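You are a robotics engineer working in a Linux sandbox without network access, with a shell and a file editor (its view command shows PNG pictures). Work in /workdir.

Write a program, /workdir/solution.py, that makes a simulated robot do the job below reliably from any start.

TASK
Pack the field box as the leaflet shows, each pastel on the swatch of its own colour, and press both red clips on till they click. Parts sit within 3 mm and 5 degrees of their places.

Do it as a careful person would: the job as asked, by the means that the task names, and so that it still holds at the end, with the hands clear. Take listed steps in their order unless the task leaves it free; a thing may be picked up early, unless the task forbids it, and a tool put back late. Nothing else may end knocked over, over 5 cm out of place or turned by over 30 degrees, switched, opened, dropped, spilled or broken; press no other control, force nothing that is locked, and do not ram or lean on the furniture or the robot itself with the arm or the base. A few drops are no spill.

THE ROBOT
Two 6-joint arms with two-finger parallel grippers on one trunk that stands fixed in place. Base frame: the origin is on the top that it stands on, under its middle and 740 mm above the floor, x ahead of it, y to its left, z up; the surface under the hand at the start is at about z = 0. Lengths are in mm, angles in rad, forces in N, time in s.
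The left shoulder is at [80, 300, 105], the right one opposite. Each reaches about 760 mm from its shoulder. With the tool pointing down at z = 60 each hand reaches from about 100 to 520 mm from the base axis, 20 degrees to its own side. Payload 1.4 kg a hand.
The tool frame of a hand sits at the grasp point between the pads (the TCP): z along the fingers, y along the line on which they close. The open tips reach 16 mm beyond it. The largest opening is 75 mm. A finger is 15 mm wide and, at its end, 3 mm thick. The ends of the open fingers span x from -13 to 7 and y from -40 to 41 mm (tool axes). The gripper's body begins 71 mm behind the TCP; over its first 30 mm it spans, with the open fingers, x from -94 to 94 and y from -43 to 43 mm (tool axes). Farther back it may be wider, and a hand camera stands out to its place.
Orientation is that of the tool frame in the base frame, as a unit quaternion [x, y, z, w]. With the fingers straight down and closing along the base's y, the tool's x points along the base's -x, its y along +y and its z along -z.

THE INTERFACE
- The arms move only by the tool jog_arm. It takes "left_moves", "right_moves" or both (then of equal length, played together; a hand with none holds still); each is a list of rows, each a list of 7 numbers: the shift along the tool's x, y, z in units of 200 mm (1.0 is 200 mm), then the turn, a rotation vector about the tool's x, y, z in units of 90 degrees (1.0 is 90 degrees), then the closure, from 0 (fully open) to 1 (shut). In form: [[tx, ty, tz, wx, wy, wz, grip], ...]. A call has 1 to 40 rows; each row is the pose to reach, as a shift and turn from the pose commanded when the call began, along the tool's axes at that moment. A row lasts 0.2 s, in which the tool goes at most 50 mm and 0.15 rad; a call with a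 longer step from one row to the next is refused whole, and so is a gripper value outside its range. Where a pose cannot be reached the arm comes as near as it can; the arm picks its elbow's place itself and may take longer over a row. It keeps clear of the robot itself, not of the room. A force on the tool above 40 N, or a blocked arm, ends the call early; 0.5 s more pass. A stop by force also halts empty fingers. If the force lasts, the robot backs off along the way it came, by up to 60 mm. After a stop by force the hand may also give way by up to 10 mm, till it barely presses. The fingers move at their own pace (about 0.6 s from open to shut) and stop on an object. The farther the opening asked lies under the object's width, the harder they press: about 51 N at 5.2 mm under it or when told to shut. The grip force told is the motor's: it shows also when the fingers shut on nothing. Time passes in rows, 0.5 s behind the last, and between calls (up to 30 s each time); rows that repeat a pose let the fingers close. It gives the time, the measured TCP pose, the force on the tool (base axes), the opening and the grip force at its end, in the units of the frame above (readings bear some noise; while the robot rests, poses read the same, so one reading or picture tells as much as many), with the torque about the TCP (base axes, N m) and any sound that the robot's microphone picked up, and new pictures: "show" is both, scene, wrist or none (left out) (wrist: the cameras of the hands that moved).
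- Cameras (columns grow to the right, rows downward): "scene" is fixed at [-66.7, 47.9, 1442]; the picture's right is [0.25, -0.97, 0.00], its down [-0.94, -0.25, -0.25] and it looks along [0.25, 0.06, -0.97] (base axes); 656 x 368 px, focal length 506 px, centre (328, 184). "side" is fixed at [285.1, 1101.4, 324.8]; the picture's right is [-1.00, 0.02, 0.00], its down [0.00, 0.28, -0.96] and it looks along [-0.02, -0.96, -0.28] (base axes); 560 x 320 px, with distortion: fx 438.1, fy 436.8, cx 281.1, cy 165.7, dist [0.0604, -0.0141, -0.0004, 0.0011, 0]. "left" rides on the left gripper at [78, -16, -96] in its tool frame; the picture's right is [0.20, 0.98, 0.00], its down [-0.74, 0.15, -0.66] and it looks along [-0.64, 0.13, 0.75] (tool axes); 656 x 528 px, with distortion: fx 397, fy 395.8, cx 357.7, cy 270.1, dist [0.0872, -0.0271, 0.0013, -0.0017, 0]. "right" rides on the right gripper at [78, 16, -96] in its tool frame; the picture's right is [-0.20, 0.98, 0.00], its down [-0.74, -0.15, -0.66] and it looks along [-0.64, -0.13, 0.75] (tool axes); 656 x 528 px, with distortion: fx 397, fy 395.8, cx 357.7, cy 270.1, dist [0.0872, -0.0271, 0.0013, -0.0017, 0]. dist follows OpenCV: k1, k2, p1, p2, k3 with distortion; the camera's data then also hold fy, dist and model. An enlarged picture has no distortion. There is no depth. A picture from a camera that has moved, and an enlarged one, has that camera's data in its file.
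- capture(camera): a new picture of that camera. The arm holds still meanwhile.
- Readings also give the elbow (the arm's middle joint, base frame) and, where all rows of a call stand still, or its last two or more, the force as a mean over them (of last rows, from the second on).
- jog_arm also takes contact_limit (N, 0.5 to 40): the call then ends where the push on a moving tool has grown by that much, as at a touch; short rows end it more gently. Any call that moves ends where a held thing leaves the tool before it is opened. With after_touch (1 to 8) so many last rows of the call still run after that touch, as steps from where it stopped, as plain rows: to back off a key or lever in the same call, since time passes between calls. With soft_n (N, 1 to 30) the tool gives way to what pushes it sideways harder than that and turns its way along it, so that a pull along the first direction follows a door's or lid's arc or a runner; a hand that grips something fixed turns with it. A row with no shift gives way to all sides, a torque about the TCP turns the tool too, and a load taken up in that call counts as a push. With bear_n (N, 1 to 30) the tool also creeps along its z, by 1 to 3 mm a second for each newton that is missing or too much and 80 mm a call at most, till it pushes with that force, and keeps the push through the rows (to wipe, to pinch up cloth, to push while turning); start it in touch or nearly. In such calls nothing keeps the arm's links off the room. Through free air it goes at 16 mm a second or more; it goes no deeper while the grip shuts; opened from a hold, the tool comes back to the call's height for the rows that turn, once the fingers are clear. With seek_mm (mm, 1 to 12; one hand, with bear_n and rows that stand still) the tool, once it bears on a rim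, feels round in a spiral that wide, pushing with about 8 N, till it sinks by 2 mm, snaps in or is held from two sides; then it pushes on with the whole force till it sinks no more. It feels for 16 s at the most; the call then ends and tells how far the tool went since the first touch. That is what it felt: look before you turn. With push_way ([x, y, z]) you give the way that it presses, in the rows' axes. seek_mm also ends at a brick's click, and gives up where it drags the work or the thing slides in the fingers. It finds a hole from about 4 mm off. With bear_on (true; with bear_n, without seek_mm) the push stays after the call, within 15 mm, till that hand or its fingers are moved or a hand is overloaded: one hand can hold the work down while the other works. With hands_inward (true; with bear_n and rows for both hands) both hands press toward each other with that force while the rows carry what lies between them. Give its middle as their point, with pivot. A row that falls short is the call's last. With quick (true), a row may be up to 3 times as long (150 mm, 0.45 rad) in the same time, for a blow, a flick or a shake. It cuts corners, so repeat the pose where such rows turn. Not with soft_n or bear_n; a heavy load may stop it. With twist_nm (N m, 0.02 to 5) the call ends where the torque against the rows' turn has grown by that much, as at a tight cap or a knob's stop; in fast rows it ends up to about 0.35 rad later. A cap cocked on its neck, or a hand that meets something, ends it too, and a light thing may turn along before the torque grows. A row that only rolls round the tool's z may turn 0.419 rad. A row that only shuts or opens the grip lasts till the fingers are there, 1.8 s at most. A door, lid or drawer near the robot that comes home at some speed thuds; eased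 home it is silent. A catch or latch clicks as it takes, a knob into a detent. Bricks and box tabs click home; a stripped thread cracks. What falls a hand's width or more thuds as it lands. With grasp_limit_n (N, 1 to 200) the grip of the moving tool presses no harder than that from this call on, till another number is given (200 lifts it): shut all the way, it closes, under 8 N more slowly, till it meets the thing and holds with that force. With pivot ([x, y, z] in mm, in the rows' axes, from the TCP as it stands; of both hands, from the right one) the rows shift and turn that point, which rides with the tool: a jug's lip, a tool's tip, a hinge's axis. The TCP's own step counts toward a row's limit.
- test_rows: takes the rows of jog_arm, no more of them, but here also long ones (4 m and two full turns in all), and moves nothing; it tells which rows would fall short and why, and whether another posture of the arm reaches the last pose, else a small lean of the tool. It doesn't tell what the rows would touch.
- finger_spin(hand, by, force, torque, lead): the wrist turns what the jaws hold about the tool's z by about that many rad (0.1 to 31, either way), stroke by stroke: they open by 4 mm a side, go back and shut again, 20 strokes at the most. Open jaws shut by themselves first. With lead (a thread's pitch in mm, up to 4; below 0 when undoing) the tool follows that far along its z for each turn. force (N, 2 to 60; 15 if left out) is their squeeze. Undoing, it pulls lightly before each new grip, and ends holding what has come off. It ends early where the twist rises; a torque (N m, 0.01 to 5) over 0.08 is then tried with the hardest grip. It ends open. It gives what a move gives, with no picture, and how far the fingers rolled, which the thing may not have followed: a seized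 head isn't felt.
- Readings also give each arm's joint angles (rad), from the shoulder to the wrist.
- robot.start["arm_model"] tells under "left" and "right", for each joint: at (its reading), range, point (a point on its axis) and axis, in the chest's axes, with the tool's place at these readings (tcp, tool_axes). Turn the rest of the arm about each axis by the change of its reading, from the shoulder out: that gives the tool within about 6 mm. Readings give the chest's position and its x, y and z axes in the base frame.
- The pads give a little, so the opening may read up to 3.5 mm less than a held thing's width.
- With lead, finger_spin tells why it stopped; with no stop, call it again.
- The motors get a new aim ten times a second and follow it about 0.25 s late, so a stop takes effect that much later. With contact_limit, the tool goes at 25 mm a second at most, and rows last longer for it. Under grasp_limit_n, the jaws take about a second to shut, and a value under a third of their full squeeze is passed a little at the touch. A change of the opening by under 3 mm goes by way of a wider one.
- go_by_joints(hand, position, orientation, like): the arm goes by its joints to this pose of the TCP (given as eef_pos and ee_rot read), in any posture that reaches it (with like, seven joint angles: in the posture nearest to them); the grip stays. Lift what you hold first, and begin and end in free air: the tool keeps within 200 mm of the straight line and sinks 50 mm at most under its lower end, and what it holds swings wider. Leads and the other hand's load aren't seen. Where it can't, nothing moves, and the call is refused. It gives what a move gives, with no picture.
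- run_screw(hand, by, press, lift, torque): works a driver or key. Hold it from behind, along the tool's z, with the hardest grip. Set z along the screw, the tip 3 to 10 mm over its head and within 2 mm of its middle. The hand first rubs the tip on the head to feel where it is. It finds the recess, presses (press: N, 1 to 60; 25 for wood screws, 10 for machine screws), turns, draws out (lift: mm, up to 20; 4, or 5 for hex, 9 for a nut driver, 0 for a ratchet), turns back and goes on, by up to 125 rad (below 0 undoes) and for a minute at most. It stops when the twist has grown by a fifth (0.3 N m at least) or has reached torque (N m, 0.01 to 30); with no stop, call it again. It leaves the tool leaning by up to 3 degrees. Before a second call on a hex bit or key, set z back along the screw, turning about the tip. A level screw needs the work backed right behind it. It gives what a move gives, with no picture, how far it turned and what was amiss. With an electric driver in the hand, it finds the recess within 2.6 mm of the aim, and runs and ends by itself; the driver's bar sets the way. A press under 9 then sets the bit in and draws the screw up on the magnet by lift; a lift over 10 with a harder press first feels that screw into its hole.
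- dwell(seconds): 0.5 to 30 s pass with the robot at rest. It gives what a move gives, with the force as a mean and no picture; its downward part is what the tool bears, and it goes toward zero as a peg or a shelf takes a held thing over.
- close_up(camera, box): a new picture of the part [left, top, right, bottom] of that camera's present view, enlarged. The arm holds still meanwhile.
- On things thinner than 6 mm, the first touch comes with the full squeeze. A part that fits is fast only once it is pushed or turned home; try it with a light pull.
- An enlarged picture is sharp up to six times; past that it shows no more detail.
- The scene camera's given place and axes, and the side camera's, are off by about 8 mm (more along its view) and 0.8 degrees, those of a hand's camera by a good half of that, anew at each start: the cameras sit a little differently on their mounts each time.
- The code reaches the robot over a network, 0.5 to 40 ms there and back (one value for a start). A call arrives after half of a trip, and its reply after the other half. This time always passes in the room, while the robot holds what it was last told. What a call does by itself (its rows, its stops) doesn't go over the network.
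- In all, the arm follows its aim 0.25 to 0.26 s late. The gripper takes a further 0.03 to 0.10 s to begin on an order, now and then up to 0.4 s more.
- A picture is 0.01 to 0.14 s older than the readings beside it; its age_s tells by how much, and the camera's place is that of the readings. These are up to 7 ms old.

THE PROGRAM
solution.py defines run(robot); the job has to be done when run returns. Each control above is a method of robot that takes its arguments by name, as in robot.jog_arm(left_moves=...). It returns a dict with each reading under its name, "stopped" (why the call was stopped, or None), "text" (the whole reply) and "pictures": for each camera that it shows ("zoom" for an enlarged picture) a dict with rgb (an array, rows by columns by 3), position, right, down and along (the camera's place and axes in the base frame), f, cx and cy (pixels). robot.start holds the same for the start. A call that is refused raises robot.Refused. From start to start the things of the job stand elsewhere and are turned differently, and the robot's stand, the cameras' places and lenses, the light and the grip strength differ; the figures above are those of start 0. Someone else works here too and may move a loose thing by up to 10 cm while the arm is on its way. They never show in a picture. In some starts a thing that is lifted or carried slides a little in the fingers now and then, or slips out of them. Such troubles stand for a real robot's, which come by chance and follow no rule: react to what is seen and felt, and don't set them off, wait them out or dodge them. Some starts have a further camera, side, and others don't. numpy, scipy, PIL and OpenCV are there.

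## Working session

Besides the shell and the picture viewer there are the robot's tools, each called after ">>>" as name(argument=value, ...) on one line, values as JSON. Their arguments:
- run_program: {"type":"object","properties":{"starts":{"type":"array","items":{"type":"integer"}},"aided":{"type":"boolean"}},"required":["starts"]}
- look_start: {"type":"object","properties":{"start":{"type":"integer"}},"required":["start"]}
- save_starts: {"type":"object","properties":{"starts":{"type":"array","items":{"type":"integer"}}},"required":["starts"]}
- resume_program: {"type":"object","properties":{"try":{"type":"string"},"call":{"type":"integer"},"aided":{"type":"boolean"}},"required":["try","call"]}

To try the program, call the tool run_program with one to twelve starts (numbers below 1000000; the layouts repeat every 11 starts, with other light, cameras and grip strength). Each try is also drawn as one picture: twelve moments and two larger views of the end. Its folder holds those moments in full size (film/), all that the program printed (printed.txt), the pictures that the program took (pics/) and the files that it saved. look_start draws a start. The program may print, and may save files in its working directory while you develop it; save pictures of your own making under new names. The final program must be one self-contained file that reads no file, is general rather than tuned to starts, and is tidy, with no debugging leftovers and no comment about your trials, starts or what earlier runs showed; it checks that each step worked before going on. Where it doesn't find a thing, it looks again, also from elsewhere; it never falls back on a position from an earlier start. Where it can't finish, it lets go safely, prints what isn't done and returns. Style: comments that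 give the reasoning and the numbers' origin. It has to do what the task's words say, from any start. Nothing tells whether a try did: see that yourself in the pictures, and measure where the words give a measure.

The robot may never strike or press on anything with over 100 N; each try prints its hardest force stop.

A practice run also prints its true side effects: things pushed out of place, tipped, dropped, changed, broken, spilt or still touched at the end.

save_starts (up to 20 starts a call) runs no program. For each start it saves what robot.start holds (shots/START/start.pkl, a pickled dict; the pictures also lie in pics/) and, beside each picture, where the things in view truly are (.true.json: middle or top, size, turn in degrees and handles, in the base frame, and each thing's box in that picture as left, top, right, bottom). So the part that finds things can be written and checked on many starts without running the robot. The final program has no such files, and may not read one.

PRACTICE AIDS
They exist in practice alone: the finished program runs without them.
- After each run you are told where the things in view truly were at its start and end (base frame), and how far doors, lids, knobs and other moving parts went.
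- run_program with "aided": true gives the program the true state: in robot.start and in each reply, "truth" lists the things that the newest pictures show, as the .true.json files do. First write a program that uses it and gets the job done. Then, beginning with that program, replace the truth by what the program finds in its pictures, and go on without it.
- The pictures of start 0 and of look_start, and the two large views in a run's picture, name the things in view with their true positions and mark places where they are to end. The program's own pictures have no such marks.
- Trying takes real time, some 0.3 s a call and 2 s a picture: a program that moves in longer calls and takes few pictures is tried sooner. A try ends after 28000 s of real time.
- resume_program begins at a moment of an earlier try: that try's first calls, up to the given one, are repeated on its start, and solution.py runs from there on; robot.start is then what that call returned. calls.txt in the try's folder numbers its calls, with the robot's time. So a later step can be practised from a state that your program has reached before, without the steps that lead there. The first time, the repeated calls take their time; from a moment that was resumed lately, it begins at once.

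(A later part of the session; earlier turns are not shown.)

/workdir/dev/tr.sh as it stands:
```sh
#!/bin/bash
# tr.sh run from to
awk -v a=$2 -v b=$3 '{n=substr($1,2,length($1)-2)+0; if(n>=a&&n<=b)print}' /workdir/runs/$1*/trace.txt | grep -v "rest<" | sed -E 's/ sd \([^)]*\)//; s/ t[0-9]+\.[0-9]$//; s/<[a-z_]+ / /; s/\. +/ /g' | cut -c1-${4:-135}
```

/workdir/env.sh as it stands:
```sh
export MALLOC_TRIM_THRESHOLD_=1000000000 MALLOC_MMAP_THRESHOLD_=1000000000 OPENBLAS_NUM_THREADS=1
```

```bash
cd /workdir; cat src/a_geom.py src/b_kit.py
```

```text
"""Pack the field box: two dividers, twelve pastels, three covers, two clips.

The scene camera tells roughly where everything lies. The arms' readings are some degrees
off, so each arm is first calibrated on the box, and every grasp and every insertion is then
steered by fitting block models of the parts to the edges in that hand's own picture.
Lengths are in mm, angles in rad unless a name or call says degrees.
"""
import heapq
import itertools

import cv2
import numpy as np
from scipy.optimize import least_squares, linear_sum_assignment
from scipy.spatial import ConvexHull
from scipy.spatial.transform import Rotation


class Setback(Exception):
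    """A step did not work; the scene is looked at anew and the step tried again."""


# ---------------------------------------------------------------- poses (4 x 4 matrices)

def rot(vector):
    return cv2.Rodrigues(np.asarray(vector, float))[0]


def rotvec(R):
    return Rotation.from_matrix(R).as_rotvec()


def pose(place=(0, 0, 0), R=np.eye(3)):
    T = np.eye(4)
    T[:3, :3], T[:3, 3] = R, place
    return T


def turn(x=0, y=0, z=0):
    """A pure turn, given as a rotation vector in degrees."""
    return pose(R=rot(np.radians([x, y, z])))


def inv(T):
    return pose(-T[:3, :3].T @ T[:3, 3], T[:3, :3].T)


def apply(T, points):
    return np.asarray(points, float) @ T[:3, :3].T + T[:3, 3]


def nudge(step):
    """The pose for six numbers: a shift, then a rotation vector."""
    return pose(step[:3], rot(step[3:]))


def gap(A, B):
    """The six numbers that lead from A to B, in A's axes."""
    D = inv(A) @ B
    return np.r_[D[:3, 3], rotvec(D[:3, :3])]


def spread(x, y, z, roll, pitch, yaw):
    """Standard deviations of a pose, given in mm and degrees."""
    return np.r_[x, y, z, np.radians([roll, pitch, yaw])]


def unit(v):
    return v / (np.linalg.norm(v, axis=-1, keepdims=True) + 1e-9)


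def grid(*axes):
    return np.stack(np.meshgrid(*axes, indexing='ij'), -1).reshape(-1, len(axes))


def heading(T):
    return np.degrees(np.arctan2(T[1, 0], T[0, 0]))


def levelled(T, like):
    """T's place and heading, with the height and tilt of another pose."""
    return pose((*(T - like)[:2, 3], 0)) @ like @ turn(z=heading(T) - heading(like))


DOWN = turn(y=180)      # the tool with its fingers straight down, closing along y


# ---------------------------------------------------------------- the kit
# Every part is a stack of blocks with its origin in the middle of its underside and x along
# its length. Sizes and colours (sRGB, on a face that looks up) were measured in close-ups.

WALNUT, FOAM, PAPER = (119, 91, 77), (87, 89, 95), (145, 133, 110)
BRASS, PLYWOOD, LIME = (180, 140, 55), (185, 164, 127), (209, 190, 156)
LINING, CLIP_RED, FINGER_GREY = (38, 38, 40), (156, 62, 59), (52, 52, 52)
BOARD, BOARD_TOP = (170, 150, 116), 8           # the board that most of the kit lies on
PALETTE = {                                     # in the leaflet's order, bay after bay
    'pink': (212, 141, 173), 'red': (186, 50, 56), 'orange': (196, 114, 49),
    'yellow': (212, 186, 50), 'purple': (110, 65, 154), 'blue': (47, 83, 187),
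    'teal': (41, 146, 151), 'green': (71, 138, 69), 'black': (41, 41, 44),
    'brown': (107, 70, 51), 'grey': (133, 134, 140), 'white': (218, 218, 215)}

BAY, ROW = 92, 33                               # pitch of the bays (x) and of the pockets (y)
FLOOR, SWATCH, FOAM_TOP, RIM = 8, 12.3, 19.8, 39.8      # heights in the box
POCKETS = grid([-BAY, 0, BAY], ROW * (np.arange(4) - 1.5))


def block(x, y, z, colour, radius=0.3):
    """Low corner, high corner, colour, edge radius. A lone number spans both sides of 0."""
    x, y = ((-v, v) if np.isscalar(v) else sorted(v) for v in (x, y))
    return (x[0], y[0], z[0], x[1], y[1], z[1], *colour, radius)


def box_blocks():
    """The empty box. Its lead-in chamfers (1.5 wide, 3 deep) are modelled as steps."""
    blocks = [block(144, 84, (0, FLOOR), WALNUT)]
    for s in (-1, 1):
        blocks += [block((s * 134.8, s * 144), 84, (FLOOR, RIM - 3), WALNUT),
                   block((s * 136.3, s * 144), 84, (FLOOR, RIM), WALNUT),
                   block(136.3, (s * 79.3, s * 84), (FLOOR, RIM), WALNUT)]
        for x, u in grid([-BAY / 2, BAY / 2], [-1, 1]):
            blocks.append(block((x + u * 12.9, x + u * 16.8), (s * 84, s * 88), (20, RIM), BRASS))
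    for x in (-BAY, 0, BAY):
        low, high = max(x - 42.6, -134.8), min(x + 42.6, 134.8)
        for s in (-1, 1):
            blocks += [block((low, high), (s * 75, s * 79.3), (FLOOR, RIM - 3), WALNUT),
                       block((low + 1.5, high - 1.5), (s * 76.5, s * 79.3), (FLOOR, RIM), WALNUT),
                       block((x + s * 29.2, low if s < 0 else high), 75, (FLOOR, FOAM_TOP), FOAM)]
        ribs = np.r_[-75, grid(POCKETS[:4, 1], [-9.5, 9.5]).sum(1), 75].reshape(-1, 2)
        blocks += [block((x - 29.2, x + 29.2), rib, (FLOOR, FOAM_TOP), FOAM) for rib in ribs]
        blocks.append(block((x - 30, x + 30), 70, (FLOOR, SWATCH - 0.1), FOAM))
    blocks += [block((x - 28, x + 28), (y - 8.7, y + 8.7), (FLOOR, SWATCH), PAPER, 0)
               for x, y in POCKETS]
    return np.array(blocks)


def swatch_colour(part):
    """A swatch is a scribble with about a fifth of the paper showing."""
    return 0.8 * part.mark[6:9] + 0.2 * np.array(PAPER)


def pastel_blocks(colour):
    return np.array([block(28, 8.5, (0, 17), colour, 1.5)])


BOX = box_blocks()
DIVIDER = np.array([block(78, 3, (0, 30), LIME, 0.4)])
COVER = np.array([block(73.9, 41.9, (0, 9), LINING, 1.5), block(74, 42, (6, 10), PLYWOOD, 0.5),
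                  block(22, 7, (10, 28), WALNUT, 1.5)])
CLIP = np.array([block(88.3, 12, (16, 20), CLIP_RED, 0.8), block(25, 6, (20, 34), CLIP_RED, 1.5)]
                + [block((s * 84.8, s * 88.3), 12, (0, 16), CLIP_RED) for s in (-1, 1)])
RACK = np.array([block(86, 16, (0, 11), BOARD)])        # the rails that a divider stands between
BOX_HULL = np.array([block(144, 84, (0, SWATCH), WALNUT)]       # coarse, for keeping clear
                    + [block((s * 134.8, s * 144), 84, (0, RIM), WALNUT) for s in (-1, 1)]
                    + [block(144, (s * 75, s * 86), (0, RIM), WALNUT) for s in (-1, 1)])


class Part:
    """A thing to be packed, what is known of it, and how it is handled.

    seat    its pose in the box when packed
    mark    the block whose top face it is searched by
    hold    the block that the fingers hold it by; `tip`: the fingertips' height on it
    along   how far from the middle it may be held, toward the end that the camera is on
    entry   how far above its seat it first meets the box
    """

    def __init__(self, kind, name, blocks, seat, mark, hold, tip, along, entry, force):
        self.kind, self.name, self.blocks, self.seat = kind, name, blocks, seat
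        self.mark, self.hold, self.tip, self.along = blocks[mark], blocks[hold], tip, along
        self.entry, self.force = entry, force
        # Held by the ends of its handle, a cover or clip lies across the hand's picture, which
        # then shows both of its ends and both walls. Held by the sides, only one end would show.
        self.side = 90 if kind in ('cover', 'clip') else 0
        self.T = None           # where it lies loose, if that is known
        self.last = None        # else where it was lost sight of
        self.absent = []        # where a hand has looked for it in vain
        self.origin = None      # where it lay when it was last taken up
        self.shunned = {}       # extra cost for each arm and side that has failed to take it there
        self.regrips = 0        # how often it has been set down again
        self.misses = 0         # how often it has failed to go in
        self.packed = False


KINDS = 'divider', 'pastel', 'cover', 'clip'     # the leaflet's four steps


def kit():
    """All parts in the leaflet's order."""
    def across(x, z):
        return pose((x, 0, z)) @ turn(z=90)
    # A divider is held off its middle so that the camera sees one end. A pastel is held by its
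    # upper half, which stands out of the foam, and gently, being chalk.
    return ([Part('divider', f'divider {k + 1}', DIVIDER, across(x, FLOOR), 0, 0, 15, (24, 32), RIM - FLOOR, 30)
             for k, x in enumerate((-BAY / 2, BAY / 2))]
            + [Part('pastel', f'{name} pastel', pastel_blocks(colour), pose((x, y, SWATCH)), 0, 0, 8,
                    (0, -9, 9, -17, 17), FOAM_TOP - SWATCH, 15)
               for (name, colour), (x, y) in zip(PALETTE.items(), POCKETS)]
            + [Part('cover', f'cover {k + 1}', COVER, across(x, RIM - 10), 2, 2, 13.5, (0,), 10, 30)
               for k, x in enumerate((-BAY, 0, BAY))]
            + [Part('clip', f'clip {k + 1}', CLIP, across(x, RIM - 16), 0, 1, 22.5, (0,), 16, 45)
               for k, x in enumerate((-BAY / 2, BAY / 2))])


def moved(blocks, T):
    """Blocks after a shift and quarter turns."""
    a, b = apply(T, blocks[:, :3]), apply(T, blocks[:, 3:6])
    return np.c_[np.minimum(a, b), np.maximum(a, b), blocks[:, 6:]]


def corners(blocks):
    return np.array([list(itertools.product(*zip(b[:3], b[3:6]))) for b in blocks])


def block_gap(points, T, blocks):
    """Distance from the points to the nearest of these blocks; negative inside."""
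    p = apply(inv(T), points)[:, None]
    d = np.maximum(blocks[:, :3] - p, p - blocks[:, 3:6])
    return (np.linalg.norm(d.clip(0), axis=2) + d.max(2).clip(max=0)).min()


# The outline of a finger as its camera sees it, from the root over the tip and back along the
# fin: tool x, distance outward from the pad, tool z.
FINGER = np.array([
    (7, 25, -53), (7, 7.9, -13.3), (7, 2.6, 14), (3.1, 2.4, 15.8), (-0.3, 0, 16), (-3.3, 0, 15.3),
    (-6.6, 0, 13.5), (-11.2, 0, 7.1), (-16.1, 0, 2.6), (-20.7, 0.35, -3.3), (-25.6, 0.55, -9),
    (-32, 1.2, -13.6), (-36, 1.3, -20), (-40.7, 1.65, -26), (-46.4, 2, -31.8)])


def finger(points, side, opening):
    return (np.asarray(points, float) + [0, opening / 2, 0]) * [1, side, 1]


def hand_points(opening):
    """Points on the hand's underside, closer together toward the fingertips."""
    slices = [(15.5, -3, 4, 2.6), (13, -7, 7, 3), (7, -11, 7, 4.2), (2.5, -16, 7, 5), (-3, -21, 7, 6),
              (-9, -26, 7, 7), (-14, -32, 7, 8.2), (-20, -36, 7, 11), (-26, -41, 7, 13.5),
              (-32, -47, 7, 16), (-39, -66, 7, 19), (-46, -85, 7, 22), (-55, -90, 7, 25)]
    side = np.vstack([grid(np.linspace(a, b, int((b - a) / 7) + 2), [0, thick], [z]) for z, a, b, thick in slices])
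    body = grid(np.linspace(-96, 20, 9), np.linspace(-45, 45, 7), [-68, -105])
    camera = grid([62, 78, 94], [-30, -15, 0, 15, 30], [-80, -112])
    return np.vstack([finger(side, -1, opening), finger(side, 1, opening), body, camera])


def hand_solids(opening):
    """Convex pieces, as their corners in the tool frame, that block the hand camera's view."""
    tip = np.r_[FINGER[1:10], [(7, 0, 16), (7, 0, -13.3), (-25, 6, -13.3)]]
    root = np.r_[FINGER[:2], FINGER[9:], [(7, 0, -13.3), (7, 0, -60), (7, 25, -60), (-85, 2, -46),
                                          (-85, 25, -55), (-25, 6, -13.3), (-85, 0, -60)]]
    body = grid([-140, -12], [-70, 70], [-58, -150])
    return [finger(p, s, opening) for p in (tip, root) for s in (-1, 1)] + [body]
```

```bash
cd /workdir; cat src/d_find.py src/f_plan.py
```

```text
# ---------------------------------------------------------------- finding parts anywhere

class Overhead(View):
    """Pictures from one place, joined and turned into a view straight down on a region."""
    LEVEL = 20          # about the height of the parts' tops
    PIXEL = 1.25        # mm; a divider's top is then five pixels wide

    def __init__(self, views, low, high):
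        eye = views[0].T[:3, 3]
        size = tuple(int(n) for n in (np.array(high) - low) / self.PIXEL)
        focal = (eye[2] - self.LEVEL) / self.PIXEL
        self.T, self.focal = pose(eye) @ turn(x=180), np.array([focal, focal])
        self.centre = np.array([eye[0] - low[0], high[1] - eye[1]]) / self.PIXEL
        image, valid = np.zeros((size[1], size[0], 3), np.uint8), np.zeros(size[::-1], np.uint8)
        rays = self.rays([(0, 0), (1, 0), (0, 1)])
        for v in views:
            K = np.array([[v.focal[0], 0, v.centre[0]], [0, v.focal[1], v.centre[1]], [0, 0, 1]])
            H = K @ v.T[:3, :3].T @ np.c_[rays[1] - rays[0], rays[2] - rays[0], rays[0]]
            inner = cv2.erode(v.valid, np.ones((5, 5)), borderValue=0)
            seen = cv2.warpPerspective(inner, H, size, flags=cv2.WARP_INVERSE_MAP) > 0
            patch = cv2.warpPerspective(v.raw, H, size, flags=cv2.WARP_INVERSE_MAP | cv2.INTER_CUBIC)[seen]
            if valid[seen].any():       # exposures differ, which would leave seams
                patch = patch * np.median(((image[seen] + 1.0) / (patch + 1.0))[valid[seen] > 0], 0)
            image[seen], valid[seen] = patch.round().clip(0, 255), 1
        super().__init__(image, self.focal, self.centre, self.T, valid, views[0].gain)
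        self.known, self.leaflets = np.zeros_like(valid), np.zeros_like(valid)      # not searched
        # For 16 directions: how clear an edge runs across it at or next to each pixel, 0 to 15.
        gx, gy = (cv2.Sobel(self.image, cv2.CV_32F, *d, scale=1 / 8) for d in ((1, 0), (0, 1)))
        xx, xy, yy = (cv2.transform(a * b, np.ones((1, 3))) for a, b in ((gx, gx), (gx, gy), (gy, gy)))
        self.across = []
        for angle in np.arange(16) * np.pi / 16:
            c, s = float(np.cos(angle)), float(np.sin(angle))
            power = 3 * (c * c * xx + 2 * c * s * xy + s * s * yy) - 2 * (xx + yy)
            clear = np.sqrt(power.clip(0))
            clear = (16.5 * clear / (clear + 7)).clip(max=15).astype(np.uint8)
            self.across.append(cv2.dilate(clear, np.ones((3, 3))))

    def rule_out(self, T, blocks):
        """Nothing else is to be found where this thing lies."""
        self.hide(T, corners(blocks))
        outline = cv2.convexHull(self.project(apply(T, corners(blocks))).reshape(-1, 2).astype(np.int32))
        cv2.fillConvexPoly(self.known, outline, 1)

    def rectangles(self, top, count, ground=BOARD_TOP / 2):
        """The best places for the top face of this block, as (score, pose) with its part
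        standing at that height. An edge behind a known thing counts as half seen."""
        level = top[5] + ground
        half = (top[3:5] - top[9] / 3) * self.focal[0] / (self.T[2, 3] - level)
        pad = int(np.hypot(*half)) + 2
        maps = [np.pad(np.where(self.known, 8, m), pad) for m in self.across]
        rows, columns = self.valid.shape
        best, which = np.zeros((rows, columns), np.uint16), np.zeros((rows, columns), np.uint8)
        angles = np.linspace(0, np.pi, int(min(half[0], 70) * 1.2), endpoint=False)
        for index, angle in enumerate(angles):
            axes = np.array([[np.cos(angle), np.sin(angle)], [-np.sin(angle), np.cos(angle)]])
            pairs = []
            for k in (0, 1):
                edge = maps[int(round(angle / np.pi * 16) + 8 * k) % 16]
                sides = []
                for sign in (-1, 1):
                    total = np.zeros((rows, columns), np.uint8)
                    for t in np.linspace(-1, 1, 8) * max(half[1 - k] - 3, 0.5):
                        u, v = np.round(pad + sign * half[k] * axes[k] + t * axes[1 - k]).astype(int)
                        total += edge[v:v + rows, u:u + columns]
                    sides.append(total)
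                pairs.append(cv2.multiply(*sides, scale=1 / 60))
            score = cv2.multiply(*pairs, dtype=cv2.CV_16U)
            which = cv2.max(which, cv2.compare(score, best, cv2.CMP_GT) & index)
            best = cv2.max(best, score)
        best[cv2.erode(self.leaflets | self.known, np.ones((7, 7))) > 0] = 0
        found = []
        for _ in range(count):
            _, score, _, (u, v) = cv2.minMaxLoc(best)
            cv2.circle(best, (u, v), int(min(half[1], 12)) + 3, 0, -1)
            place = self.on_level((u, v), level) - [0, 0, top[5]]
            found.append(((score / 240 ** 2) ** 0.25, pose(place) @ turn(z=-np.degrees(angles[which[v, u]]))))
        return found


class Plan(Overhead):
    """The scene camera's view of the table, which also tells free ground from clutter."""

    def __init__(self, views, low, high):
        super().__init__(views, low, high)
        self.grounds = self.bare_ground()
        for _ in range(3):
            self.level_tint()
            self.grounds = self.bare_ground()
        if self.grounds[1].any():       # the board serves as the colour reference
            self.image *= np.float32(BOARD / np.median(self.image[self.grounds[1] > 0], 0)).clip(0.6, 1.6)
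        self.stands = []        # pose and blocks of the leaflets and of the wall behind them
        self.find_leaflets()

    def bare_ground(self):
        """Masks of table and board, by their tints, which shadows change little. They are among
        the three commonest within the arms' easy reach, with the grey of robot and foam; the
        board's is the least blue of those that are not far rarer than the second."""
        smooth = cv2.blur(self.image, (3, 3)) + 3
        tint = (smooth[..., :2] / smooth.sum(2, keepdims=True) * 200).astype(np.uint8)
        rest = (self.valid > 0) & (smooth[..., 1] > 35)
        reach = int(self.project((500, 0, self.LEVEL))[0])
        kinds = []
        for _ in range(3):
            counts = cv2.calcHist([tint[:, :reach]], [0, 1], rest[:, :reach].astype(np.uint8), [200, 200], [0, 200] * 2)
            peak = np.array(cv2.minMaxLoc(cv2.GaussianBlur(counts, (0, 0), 1))[3][::-1])
            mask = rest & (np.linalg.norm((tint - peak.astype(np.float32)) / [6, 3.5], axis=2) < 1)
            kinds.append((mask[:, :reach].sum(), peak.sum(), mask.astype(np.uint8)))
            rest = rest & ~mask
        kinds.sort(key=lambda k: -k[0])
        board = max((k for k in kinds if k[0] >= 0.4 * kinds[1][0]), key=lambda k: k[1])
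        return [next(k for k in kinds if k is not board)[2], board[2]]

    def level_tint(self):
        """A lamp from one side tints the table unevenly. Each ground is of one colour, so what
        differs from that, averaged over some 80 mm, is the light's and is divided out."""
        def shrunk(image):
            return cv2.resize(np.float32(image), None, fx=1 / 8, fy=1 / 8, interpolation=cv2.INTER_AREA)
        logs = np.log(shrunk(self.image) + 3)
        tint, sums = logs - logs.mean(2, keepdims=True), np.zeros((*logs.shape[:2], 4), np.float32)
        for mask in self.grounds:
            bare = shrunk(mask) > 0.9
            bare[:, int(self.project((520, 0, self.LEVEL))[0] / 8):] = False      # leaflets stand there
            if bare.any():
                sums[bare] = np.c_[tint[bare] - np.median(tint[bare], 0), np.ones(bare.sum())]
        sums = cv2.GaussianBlur(sums, (0, 0), 10 / self.PIXEL)
        self.image /= cv2.resize(np.exp(sums[..., :3] / (sums[..., 3:] + 1e-3)), self.valid.shape[::-1])

    def find_leaflets(self):
        """A leaflet is a big patch of white beyond the board (x = 520) and the parked arms, with
        holes where its pictures are. It is 300 mm high and leans back by 33 degrees from its
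        lower edge, toward a wall some 200 mm behind that."""
        white = self.image.min(2) > np.maximum(0.82 * self.image.max(2), 112)
        white = cv2.morphologyEx(white & ~(self.grounds[0] | self.grounds[1]), cv2.MORPH_OPEN, np.ones((3, 3)))
        outlines = cv2.findContours(cv2.dilate(white, np.ones((3, 3))), cv2.RETR_EXTERNAL, cv2.CHAIN_APPROX_SIMPLE)[0]
        for hull in map(cv2.convexHull, outlines):
            if cv2.contourArea(hull) > 5000 and self.on_level(hull.mean((0, 1)), 0)[0] > 520:
                cv2.fillConvexPoly(self.leaflets, hull, 1)
                outline = self.on_level(cv2.approxPolyDP(hull, 6, True)[:, 0], 0)
                foot = outline[outline[:, 0] < outline[:, 0].min() + 25]
                T = pose((foot[:, 0].mean(), 0, 0))
                ends = np.array([foot[:, 1].min(), foot[:, 1].max()])
                self.stands += [(T @ turn(y=33), np.array([block((0, 150), tuple(ends), (0, 300), PAPER)])),
                                (T, np.array([block((185, 400), tuple(ends + [-250, 250]), (0, 1000), PAPER)]))]

    def ground_shares(self, points):
        """How many of these points show the bare table, and how many the bare board."""
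        pixels = self.project(points)
        return np.array([sample(mask, pixels, cv2.INTER_NEAREST).mean() for mask in self.grounds])

    def even(self, points):
        """Whether no edge runs through these points."""
        pixels = self.project(points)
        return (np.max([sample(m, pixels, cv2.INTER_NEAREST) for m in self.across[::2]], 0) > 7).mean() < 0.04

    def grounded(self, T, blocks):
        """T moved along the line of sight to the height of the ground round the part."""
        table, board = self.ground_shares(apply(T, ring(blocks))) + 0.01
        sight = T[:3, 3] - self.T[:3, 3]
        return pose(sight * (BOARD_TOP * board / (table + board) - T[2, 3]) / sight[2]) @ T

    def map_clutter(self):
        """Note how far it is to the big things that are neither ground nor known."""
        other = self.valid & ~(self.grounds[0] | self.grounds[1] | cv2.dilate(self.known, np.ones((5, 5))))
        other = cv2.morphologyEx(other & ~self.leaflets, cv2.MORPH_CLOSE, np.ones((5, 5)))
        other = cv2.morphologyEx(other, cv2.MORPH_OPEN, np.ones((29, 29)))      # stains are smaller
        self.clutter = cv2.distanceTransform((other == 0).astype(np.uint8), cv2.DIST_L2, 3) * self.PIXEL

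    def clutter_gap(self, points):
        """How far points keep from the leaflets and from that clutter: cloths, 45 mm high."""
        pixels = self.project(points * [1, 1, 0]).clip(0, np.array(self.valid.shape[::-1]) - 1.01)
        return min([np.maximum(sample(self.clutter, pixels), points[:, 2] - 45).min()]
                   + [block_gap(points, T, blocks) for T, blocks in self.stands])


def colour_at(view, T, x, y, z):
    """The median colour on a patch of a part, or None where it is hidden."""
    points = apply(T, grid(x, y, [z]))
    points = points[view.sees(points)]
    return np.median(view.colours(view.project(points)), 0) if len(points) > 3 else None


def swatch_colours(view, box):
    return [colour_at(view, box, np.linspace(x - 13, x + 13, 9), [y - 3, y, y + 3], SWATCH) for x, y in POCKETS]


def colour_distance(seen, colour):
    """In deviations. Sun and shade change the brightness by some 13 %, the tint by some 5 %."""
    sheen = 15 + 0.3 * np.max(colour, -1, keepdims=True)      # swamps a strong colour's weak channels
    d = np.log(seen + sheen) - np.log(colour + sheen)
    level = d.mean(-1, keepdims=True)
    return np.sqrt((((d - level) / 0.05) ** 2).sum(-1) + (level[..., 0] / 0.13) ** 2)


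def surface(view, T, blocks):
    """Points spread over the box that are in view, and the colours that they should show."""
    points = grid(np.arange(-150, 151, 5.3), np.arange(-90, 91, 4.1), [FOAM_TOP])
    points = points[view.sees(apply(T, points), 3)]
    which, colours = cast(blocks, apply(inv(T), view.T[:3, 3]), points)
    return apply(T, points[which >= 0]), colours[which >= 0]


def camera_gain(view, T):
    """By how much a camera shows the empty box's foam and walls brighter, per colour."""
    points, colours = surface(view, T, BOX)
    plain = (colours == FOAM).all(1) | (colours == WALNUT).all(1)
    return view.gain * np.median(view.colours(view.project(points[plain])) / colours[plain], 0)


def colour_misfit(seen, colours):
    """The share of many points whose tint or relative brightness is wrong, from logarithms."""
    level = (seen - colours).mean(-1, keepdims=True)
    tint = (((seen - colours - level) / 0.2) ** 2).sum(-1, keepdims=True)
    return (tint + ((level - np.median(level, -2, keepdims=True)) / 0.5) ** 2).clip(max=1).mean((-2, -1))


def pocket_off(view, T, blocks):
    """Whether the box's colours fit better one pocket or one bay away, where edges look the same.
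    What a shift takes out of view counts like a wrong match, of which some 60 % misfits. With
    little of the box in view, as past a held cover, there is no telling."""
    misfits, counts = [], []
    for shift in ((0, 0, 0), (0, ROW, 0), (0, -ROW, 0), (BAY, 0, 0), (-BAY, 0, 0)):
        points, colours = surface(view, T @ pose(shift), blocks)
        seen = view.colours(view.project(points))
        misfits.append(colour_misfit(np.log(seen + 15), np.log(colours + 15)) if len(points) > 100 else 1)
        counts.append(len(points) + 1)
    shares = (np.array(counts) / counts[0]).clip(max=1)
    return counts[0] > 150 and (shares * misfits + (1 - shares) * 0.6).min() < 0.88 * misfits[0]


def match_box(view, T, blocks, doubt):
    """The pose near T at which the box's colours fit the picture best. Its edges alone would not
    do from afar, since they repeat with the pockets. Random poses are tried, the best kept and
    varied, each time by less; a variation is sized by how far it moves the picture."""
    points, colours = surface(view, T, blocks)
    if len(points) < 50:
        return T
    random = np.random.default_rng(0)
    pick = random.permutation(len(points))[:350]
    points, colours = apply(inv(T), points[pick]), np.log(colours[pick] + 15).astype(np.float32)
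    rates = np.array([view.project(apply(T @ nudge(step / 100), points)) - view.project(apply(T, points))
                      for step in np.diag(doubt)]).reshape(6, -1) * 100

    def misfit(image, steps):
        moves = steps * doubt
        placed = points @ Rotation.from_rotvec(moves[:, 3:]).as_matrix().transpose(0, 2, 1) + moves[:, None, :3]
        return colour_misfit(sample(image, view.project(apply(T, placed))), colours) + 0.001 * (steps ** 2).sum(1)
    best = np.zeros((1, 6))
    for pixels, count in ((1000, 5000), (16, 2000), (11, 1500), (7, 1000), (4, 600), (2, 400)):
        shape = np.linalg.inv(rates @ rates.T / len(points) / (pixels / 2) ** 2 + np.eye(6))
        steps = np.resize(best, (count, 6)) + random.multivariate_normal(np.zeros(6), shape, count)
        image = np.log(cv2.GaussianBlur(view.image, (0, 0), min(pixels / 4, 4)) + 15)
        costs = np.concatenate([misfit(image, some) for some in np.split(steps, count // 50)])
        best = steps[np.argsort(costs)[:count // 50]]
    return T @ nudge(best[0] * doubt)


def footprint(blocks, margin, step=6.0):
    """Points that cover the ground under these blocks and a margin round them."""
    low, high = blocks[:, :2].min(0) - margin, blocks[:, 3:5].max(0) + margin
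    return grid(*(np.linspace(a, b, int((b - a) / step) + 2) for a, b in zip(low, high)), [0])


def ring(blocks):
    points = footprint(blocks, 16)
    return points[(abs(points[:, :2]) > blocks[:, 3:5].max(0) + 7).any(1)]


def top_points(part):
    """Points on the face that a part is searched by, clear of its edges."""
    x, y, z = part.mark[3:6]
    return grid(np.linspace(5 - x, x - 5, 9), np.linspace(-1, 1, 3) * max(y - 5, 1), [z])


def paint(view, points):
    """The colour of a patch and how mottled it is (1: as by grain), or None if it is mostly hidden.
    A part is of one colour all over, which tells it from swatches and print."""
    seen = view.colours(view.project(points[view.sees(points)]))
    if len(seen) < 0.35 * len(points):
        return None, np.inf
    colour = np.median(seen, 0)
    return colour, np.percentile(np.linalg.norm(seen - colour, axis=1), 75) / (0.06 * colour.max() + 5)


def sightings(plan, parts):
    """Where the plan shows these parts of one kind: a pose or None for each."""
    model = parts[0]
    patch, surround = top_points(model), ring(model.blocks)
    colours = np.array([p.mark[6:9] for p in parts])
    found = []
    for shape, T in plan.rectangles(model.mark, 250 if model.kind in ('pastel', 'cover') else 60):
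        colour, mottle = paint(plan, apply(T, patch))
        # Bare ground round it tells a part from pictures on the leaflets and from the box.
        cost = 8 * (1 - shape) + 8 * max(0.55 - plan.ground_shares(apply(T, surround)).sum(), 0)
        if colour is not None:
            found.append((cost + min(mottle, 3) + min(colour_distance(colour, colours).min(), 3), cost, colour, T))
    kept = []
    for _, cost, colour, T in sorted(found, key=lambda f: f[0])[:3 * len(parts) + 10]:
        blocks = pastel_blocks(colour) if model.kind == 'pastel' else model.blocks
        fit = fit_blocks([plan], blocks, plan.grounded(T, blocks), spread(2.5, 2, 1, 2, 3, 3), reach=3)
        colour, mottle = paint(plan, apply(fit.T, patch))
        if colour is not None:
            # A shadow's edge mottles a true part too, so much mottle counts little more than some.
            kept.append((cost + 2.2 * np.log1p(mottle) + 8 * (1 - fit.support), colour, fit.T))
    kept.sort(key=lambda f: f[0] + colour_distance(f[1], colours).min())
    apart = []
    for cost, colour, T in kept:
        size = model.blocks[:, 3:5].max(0) * [1.7, 1.5] + [0, 3]
        if all((abs(apply(inv(other), T[:3, 3])[:2]) > size).any() for _, _, other in apart):
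            apart.append((cost, colour, T))
    costs = np.array([cost + colour_distance(colour, colours) for cost, colour, _ in apart]).reshape(-1, len(parts))
    for column, part in enumerate(parts):
        for row, (_, _, T) in enumerate(apart):
            # Parts that look alike keep their places; a place that a hand found empty is doubted.
            costs[row, column] -= 0.2 * (part.T is not None and np.linalg.norm(gap(part.T, T)[:3]) < 20)
            costs[row, column] += 3 * sum(np.linalg.norm(place - T[:2, 3]) < 12 for place in part.absent)
    costs = np.vstack([costs, np.full((len(parts),) * 2, 11.0)])        # rows for "not seen"
    rows, columns = linear_sum_assignment(costs)
    poses = [None] * len(parts)
    for row, column in zip(rows, columns):
        poses[column] = apart[row][2] if row < len(apart) else None
    return poses


# ---------------------------------------------------------------- choosing grasps

TIP = np.array([-1, 0, 8])      # the middle of the fingertips' rounding, whose radius is 8
REGRIP = 7                      # the cost of setting a part down and taking it anew


class Grasp:
    """A way to take a part. `held` is the part's pose in the tool frame once the pads have
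    squared it up; `reach` is the tool's pose in the part's frame just before they close."""

    def __init__(self, part, side, along, pitch, lean, twist, play):
        self.side, self.pitch, self.play = side, pitch, play
        self.width = 2 * part.hold[3 if side % 180 else 4]
        middle = pose((0, 0, part.tip + 8)) @ turn(z=side) @ DOWN @ pose((along, 0, 0))
        hand = turn(y=pitch) @ pose(-TIP)
        self.held, self.reach = inv(middle @ hand), middle @ turn(x=lean, z=twist) @ hand
        self.opening = min(self.width + 2 * play + 0.3 * (abs(lean) + abs(twist)), 75)
        self.cost = ((pitch / 12) ** 2 + (abs(lean) + abs(twist)) / 3 + 5 * (side % 180 != part.side)
                     + abs(along - part.along[0]) / 5 + 1.5 * (play < 7))


def grasps(part):
    """All ways to take a part, the plainest first. Only a pastel is light and short enough to
    be taken at a slant or askew."""
    if part.kind != 'pastel':
        options = grid(range(0, 360, 180 - part.side), part.along, [0, -10, 10, -20], [0], [0], [7, 4])
    else:
        pitches = [0, -10, 10, -20, 20, -30, 30, -38, -45]      # at -48 the camera is on the ground
        twists = [-20, -10, 0, 10, 20]
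        options = np.vstack([grid([0, 180], part.along, pitches, [0], [0], [7, 4]),
                             grid([90, 270], [0], pitches, [0], [0], [7, 4]),
                             grid([90, 270], [0], pitches[-2:], [-9, 0, 9], twists, [4]),
                             grid([0, 180], [0, 12], pitches, [-18, -9, 0, 9, 18], twists, [7])])
    return sorted((Grasp(part, *o) for o in np.unique(options, axis=0)), key=lambda g: g.cost)


def crowding(room):
    """The cost of having only so many mm of room; the map is good to about 2."""
    return 0.1 * max(8 - room, 0) ** 2 + 4 * max(2 - room, 0)


class Scene:
    """What is known of where things are, and what follows for the arms."""

    def __init__(self):
        self.parts = kit()
        self.grasps = {kind: grasps(p) for kind, p in {p.kind: p for p in self.parts}.items()}
        self.box, self.plan, self.racks = None, None, []

    def contents(self, kinds=KINDS):
        """The packed parts' blocks, in the box's frame."""
        return np.vstack([np.empty((0, 10))]
                         + [moved(p.blocks, p.seat) for p in self.parts if p.packed and p.kind in kinds])

    def box_in_colour(self):
        return np.vstack([BOX, self.contents()] + [moved(np.array([block(17, 6, (0, 0.1), swatch_colour(p))]), p.seat)
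                                                   for p in self.parts if p.kind == 'pastel'])

    def things(self, but=None, box=BOX_HULL):
        """Pose and blocks of all that stands about, but for one part."""
        return [(self.box, np.vstack([box, self.contents()]))] + [(T, RACK) for T in self.racks] + [
            (p.T, p.blocks) for p in self.parts if p.T is not None and p is not but]

    def over_box(self, part):
        """The corners of a loose part that lie within the box's outline, in the box's frame."""
        points = apply(inv(self.box) @ part.T, corners(part.blocks)[0])
        return points[(abs(points[:, :2]) < (144, 84)).all(1)]

    def in_box(self, part):
        return part.T is not None and (self.over_box(part)[:, 2] > FOAM_TOP).any()

    def pinned(self, part):
        """Whether the box rests on this part."""
        return part.T is not None and len(self.over_box(part)) > 0 and not self.in_box(part)

    def room(self, points, but=None):
        """How far these points keep from everything except the ground and one part."""
        middle = points.mean(0)
        span = np.linalg.norm(points - middle, axis=1).max()
        near = [(T, blocks) for T, blocks in self.things(but)
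                if np.linalg.norm(T[:3, 3] - middle) < span + abs(blocks[:, :6]).max() * 1.3 + 40]
        robot = block_gap(points, np.eye(4), ROBOT)     # coarse blocks: below 8 mm test_rows decides
        return min([self.plan.clutter_gap(points), max(robot, 0.4 * robot + 4.8)]
                   + [block_gap(points, T, blocks) for T, blocks in near])

    def hand_cost(self, arm, T, opening, part, rise=12):
        """The cost of bringing the hand to T from above; infinite where the arm cannot."""
        q, above = arm.joints(T, 0.06), arm.joints(pose((0, 0, rise)) @ T, 0.03)
        if q is None or above is None:
            return np.inf
        strain = max(3 - 25 * np.minimum(above - LOWEST, HIGHEST - above).min(), 0)
        points = arm.body(q, opening)
        sunk = max(min(part.T[2, 3] if part.T is not None else 9, BOARD_TOP) + 2 - points[:, 2].min(), 0)
        links = np.linspace(arm.base, T[:3, 3] + [0, 0, 200], 20)       # up to 45 mm to each side
        room = min(self.room(points, part), block_gap(links, np.eye(4), COLUMN) - 42)
        return crowding(room) + 3 * sunk + strain if room > -4 else np.inf

    def seating(self, arm, part, held, width):
        """The cost of packing a part that is held so, and which way round to do it. Held at
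        more of a slant, or the other way across, the camera judges it too poorly."""
        if -held[2, 2] < np.cos(np.radians(16)) or (abs(held[0, 0]) > 0.5) == bool(part.side):
            return np.inf, None
        seats = part.seat, part.seat @ turn(z=180)
        costs = [self.hand_cost(arm, self.box @ s @ inv(held), width + 6, part, part.entry + 8) for s in seats]
        return min(costs), seats[np.argmin(costs)]

    def options(self, part, arms):
        """Each arm and grasp that can lift a part, cheapest first, worked out as they are asked for."""
        queue, order, onward = [], itertools.count(), {}
        for grasp in self.grasps[part.kind]:
            while queue and queue[0][0] <= grasp.cost:
                yield heapq.heappop(queue)[2:]
            for arm in arms:
                cost = grasp.cost + self.hand_cost(arm, part.T @ grasp.reach, grasp.opening, part)
                if cost < 80:
                    key = arm, grasp.held.tobytes()
                    if key not in onward:
                        seating = self.seating(arm, part, grasp.held, grasp.width)[0] / 3
                        onward[key] = seating if seating < REGRIP else REGRIP * (1 + part.regrips)
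                    cost += onward[key] + part.shunned.get((arm, grasp.side), 0)
                    heapq.heappush(queue, (cost, next(order), arm, grasp))
        yield from (option[2:] for option in sorted(queue))

    def lookout(self, arm, T, angles):
        """Readings at cruising height over T, with the hand turned by the handiest of these angles."""
        options = [arm.lifted(arm.near(T @ turn(z=angle) @ DOWN)) for angle in angles]
        return min(options, key=lambda q: crowding(self.room(arm.body(q, 75)))
                   + 5 * (abs(q[5]) > 2) + abs(q[5] - arm.aim[5]))

    def free_spot(self, arm, arms):
        """A pose on bare, even ground where this arm can set its part down and either arm can
        take it up for packing; failing that, where the part came from."""
        part, area = arm.part, footprint(arm.part.blocks, 7)
        takers = [(g.cost + self.seating(a, part, g.held, g.width)[0] / 3, a, g)
                  for g in self.grasps[part.kind][:30] for a in arms]
        takers = sorted(takers, key=lambda t: t[0])[:6]
        spots = grid(np.arange(130, 491, 15), np.arange(-260, 561, 15))
        detour = np.linalg.norm(spots - self.box[:2, 3], axis=1) + 0.3 * np.linalg.norm(spots - arm.tool()[:2, 3], axis=1)
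        best = 45, part.origin
        for rank, (x, y, yaw) in enumerate((*spot, yaw) for spot in spots[np.argsort(detour)] for yaw in range(0, 180, 30)):
            if rank / 300 > best[0]:
                break
            T = pose((x, y, 0)) @ turn(z=yaw)
            table, board = self.plan.ground_shares(apply(T, area))
            if max(table, board) < 0.97 or not self.plan.even(apply(T, area)):
                continue
            T[2, 3] = BOARD_TOP * (board > table)
            cost = rank / 300 + crowding(self.room(apply(T, area) + [0, 0, 12], part) - 3)
            if cost < best[0]:
                ways = T, T @ turn(z=180)
                costs = [self.hand_cost(arm, W @ inv(arm.held), arm.width + 12, part) for W in ways]
                cost, T = cost + min(costs), ways[np.argmin(costs)]
            if cost < best[0]:
                cost += min([2 * REGRIP] + [more - takers[0][0] + self.hand_cost(taker, T @ g.reach, g.opening, part)
                                            for more, taker, g in takers if more < np.inf])
                best = min(best, (cost, T), key=lambda b: b[0])
        return best[1]
```

```bash
cd /workdir/dev; . ../env.sh; cat rr.py; cat ed.py; python3 rr.py 035_start112:39,48,57,58; ./tr.sh 035_start112 30 70 200 | head -80
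```

```text
"""overlays across runs with logged results: rr.py run:n,n run:n ... [scale] ; crop to the top 430 rows"""
from rf import *
g=load('abcde'); sc=1.; ims=[]; args=sys.argv[1:]
if ':' not in args[-1]: sc=float(args.pop())
for a in args:
    r,ns=a.split(':'); d,L=loadrun(r)
    for n in map(int,ns.split(',')):
        img=None
        for l in L:
            if l[0]=='fit' and l[1]==n:
                v,f=refit(g,d,l[3]); img=show(g,v,[f],sc,img)
        if img is None: img=cv2.resize(cv2.imread([f for k,f in FILES[d].items() if k.startswith(f'{n:03d}_')][0]),None,fx=sc,fy=sc)
        img=img[:int(400*sc),int(80*sc):int(570*sc)].copy(); cv2.putText(img,r[-2:]+':'+str(n),(5,20),0,.7,(255,255,255),2); ims.append(img)
cv2.imwrite('/workdir/v/r.png',tile(ims,max(1,int(2000/ims[0].shape[1]))))
def sub(f,a,b):
    f=[x for x in __import__('glob').glob('/workdir/src/%s*.py'%f)][0] if len(f)==1 else f
    s=open(f).read(); assert s.count(a)==1,(f,s.count(a),a); open(f,'w').write(s.replace(a,b))
def span(f,a,b,new):
    f=[x for x in __import__('glob').glob('/workdir/src/%s*.py'%f)][0] if len(f)==1 else f
    s=open(f).read(); i=s.index(a); j=s.index(b,i) if b else len(s); open(f,'w').write(s[:i]+new+s[j:])
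[37] survey box [236.6 102 15.7] 175.2 missing ['yellow pastel']
[37] HUNT yellow pastel
[39] l hunt n45 at [237 103 131.] err (0.9 1.4 1.3 | 0.1 0.0 0.2) F [-0 0 -0.] w75.1 t139
[39]   fit spot sup 0.67 n31 d (1.2 -0.9 2.6 | 15.2 2.6 0.6)
[39]   fit spot sup 0.53 n54 d (1.5 -1.0 1.9 | 16.6 2.5 -0.6)
[39]   fit spot sup 0.48 n50 d (-0.4 0.3 0.7 | -2.9 -1.4 3.6)
[40] l hunt n15 at [289 51 129.] err (-1.5 -0.9 -1.5 | -0.1 0.1 -0.2) F [ 1 -1 0.] w75.1 t144
[40]   fit spot sup 0.38 n23 d (-1.1 0.7 5.2 | -0.8 -9.5 2.0)
[43] r hunt n32 at [109 52 129.] err (-0.9 0.3 -0.7 | -0.0 -0.0 -0.2) F [-0 1 -0.] w74.8 t158
[43]   fit spot sup 0.12 n29 d (0.8 -1.9 0.5 | 3.3 2.1 -0.8)
[46] l hunt n23 at [291 249 130.] err (1.4 0.6 -0.1 | 0.1 0.0 0.1) F [-0 0 0.] w75.1 t172
[46]   fit spot sup 0.29 n64 d (0.0 -4.9 5.3 | -6.8 -2.1 -1.4)
[47] l hunt n17 at [198 157 130.] err (-0.6 1.2 -0.0 | 0.0 -0.2 0.0) F [-0 -0 -0.] w75.1 t177
[47]   fit spot sup 0.53 n46 d (0.3 -0.2 -1.4 | -9.8 0.1 -0.0)
[48] l hunt n21 at [445 67 132.] err (-0.1 0.1 1.6 | -0.0 -0.2 -0.1) F [-1 2 -1.] w75.1 t183
[49] l hunt n19 at [ 268 -100 131.] err (0.6 -0.2 1.5 | -0.3 0.1 0.0) F [-1 2 -1.] w75.1 t188
[49]   fit spot sup 0.39 n59 d (-1.5 -1.3 -0.3 | -0.9 2.2 2.1)
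[49]   fit spot sup 0.09 n53 d (0.7 0.4 1.6 | -0.7 0.4 0.3)
[49]   fit spot sup 0.10 n40 d (1.0 -1.2 0.1 | 5.4 -1.3 0.1)
[49]   fit spot sup 0.04 n46 d (2.0 -0.6 1.1 | 0.4 3.1 -0.1)
[49]   fit spot sup 0.25 n60 d (-1.1 -0.6 1.9 | -0.5 -3.5 0.2)
[49]   fit spot sup 0.03 n50 d (-0.0 -0.2 -1.3 | 0.3 1.3 -0.3)
[50] l hunt n23 at [470 248 129.] err (0.1 -0.5 -0.9 | -0.1 0.1 0.1) F [ 0 -0 0.] w75.1 t195
[50]   fit spot sup 0.44 n71 d (-0.2 -0.1 2.9 | -10.0 -10.0 3.4)
[52] l hunt n23 at [ 109 -144 132.] err (-1.3 -0.1 1.6 | -0.2 -0.2 -0.1) F [-0 0 1.] w75.1 t203
[52]   fit spot sup 0.55 n51 d (0.7 -4.3 1.5 | -17.9 -0.2 9.9)
[52]   fit spot sup 0.03 n62 d (-1.0 0.4 -0.1 | -0.7 -1.8 0.3)
[52]   fit spot sup 0.29 n51 d (0.0 0.1 0.5 | -1.0 9.3 -2.1)
[52]   fit spot sup 0.01 n61 d (-0.2 0.2 1.0 | -0.2 -0.7 0.0)
[55] r hunt n26 at [ 469 -144 130.] err (-0.8 0.4 0.5 | -0.1 -0.2 0.1) F [ 1 -1 -0.] w74.8 t218
[57] l hunt n15 at [290 445 128.] err (-0.4 0.9 -1.8 | -0.4 0.3 0.2) F [-1 1 0.] w75.1 t227
[57]   fit spot sup 0.79 n29 d (1.9 4.6 4.0 | 7.6 6.2 -11.4)
[57]   fit spot sup 0.41 n37 d (-0.3 -2.5 1.9 | 5.8 -4.1 0.4)
[57]   fit spot sup 0.36 n46 d (-1.9 0.9 1.7 | 8.1 -0.3 -1.4)
[57]   fit spot sup 0.34 n67 d (-0.2 -0.0 1.9 | -0.1 0.2 0.1)
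[57]   fit spot sup 0.15 n40 d (-0.3 -0.2 0.2 | -0.2 -2.1 0.4)
[57]   fit spot sup 0.48 n52 d (-4.0 -1.1 -0.5 | 10.3 9.4 -5.4)
[57]   fit spot sup 0.09 n21 d (1.5 0.1 -3.9 | 0.2 1.8 -0.3)
[57]   fit spot sup 0.49 n30 d (-2.0 3.0 6.2 | -3.2 10.0 -4.0)
[58] l hunt n18 at [126 489 129.] err (0.1 -0.1 -0.6 | -0.3 0.1 -0.1) F [0 0 0.] w75.1 t233
[58]   fit spot sup 0.36 n72 d (2.0 3.9 1.7 | 11.5 -1.6 -6.2)
[58]   fit spot sup 0.03 n62 d (0.7 0.3 -0.6 | -0.3 1.2 0.1)
[58]   fit spot sup 0.05 n59 d (-0.6 -0.3 -1.7 | 0.7 -0.4 -0.0)
[58]   fit spot sup 0.32 n71 d (2.3 -0.3 -6.7 | 4.0 -10.9 -2.7)
[58]   fit spot sup 0.06 n56 d (0.1 -0.3 2.3 | 0.9 2.3 0.4)
[58]   fit spot sup 0.79 n56 d (0.9 3.3 1.3 | 21.6 0.1 -13.4)
[58]   fit spot sup 0.15 n72 d (0.0 2.6 -1.8 | -6.8 -3.2 -2.4)
[58]   fit spot sup 0.16 n67 d (2.0 0.2 -1.7 | 1.2 -4.6 1.0)
[58] HUNT found [208 566 5.] [ 19 -15 -89.]
[59] CHOOSE teal pastel left at [327 -12 8.] side 0 pitch 0 cost 0.0 open 31 room 10.4
[61] l approach n36 at [326 -11 103.] err (-0.3 0.2 -0.8 | 0.0 -0.1 0.1) F [ 0 -1 1.] w31.1 t242
[61]   fit sight sup 0.98 n35 d (-1.2 -2.5 -0.8 | -0.6 0.1 0.3)
[62] l close_in n11 at [325 -11 49.] err (0.2 -0.8 2.1 | -0.1 -0.2 -0.1) F [ 0 -0 -0.] w31.1 t245
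[62]   fit sight sup 0.98 n25 d (1.2 0.4 0.7 | -0.1 -0.0 0.3)
[63] l close_in n11 at [325 -10 31.] err (-0.3 0.8 -1.3 | 0.2 0.2 0.1) F [ 1 -0 -1.] w31.1 t248
[65] l grip 15 at [325 -11 32.] w16.2 f15
[66] l pick n16 at [320 -45 33.] err (0.7 0.3 2.0 | -0.2 -0.2 -0.2) F [-2 2 -0.] w16.0 t254
[67] l set_down n20 at [235 -94 95.] err (0.2 -0.2 0.5 | -0.1 -0.1 -0.1) F [ 0 0 -1.] w16.0 t261
[67]   fit fit_within sup 1.00 n37 d (-1.1 0.1 -0.2 | 0.2 -2.2 0.2)
[68] l set_down n8 at [236 -96 34.] err (1.0 -0.0 5.4 | -0.4 -0.1 0.2) F [ 1 -1 2.] w16.0 t263
[70] l grip None at [235 -96 34.] w25.4 f0
```

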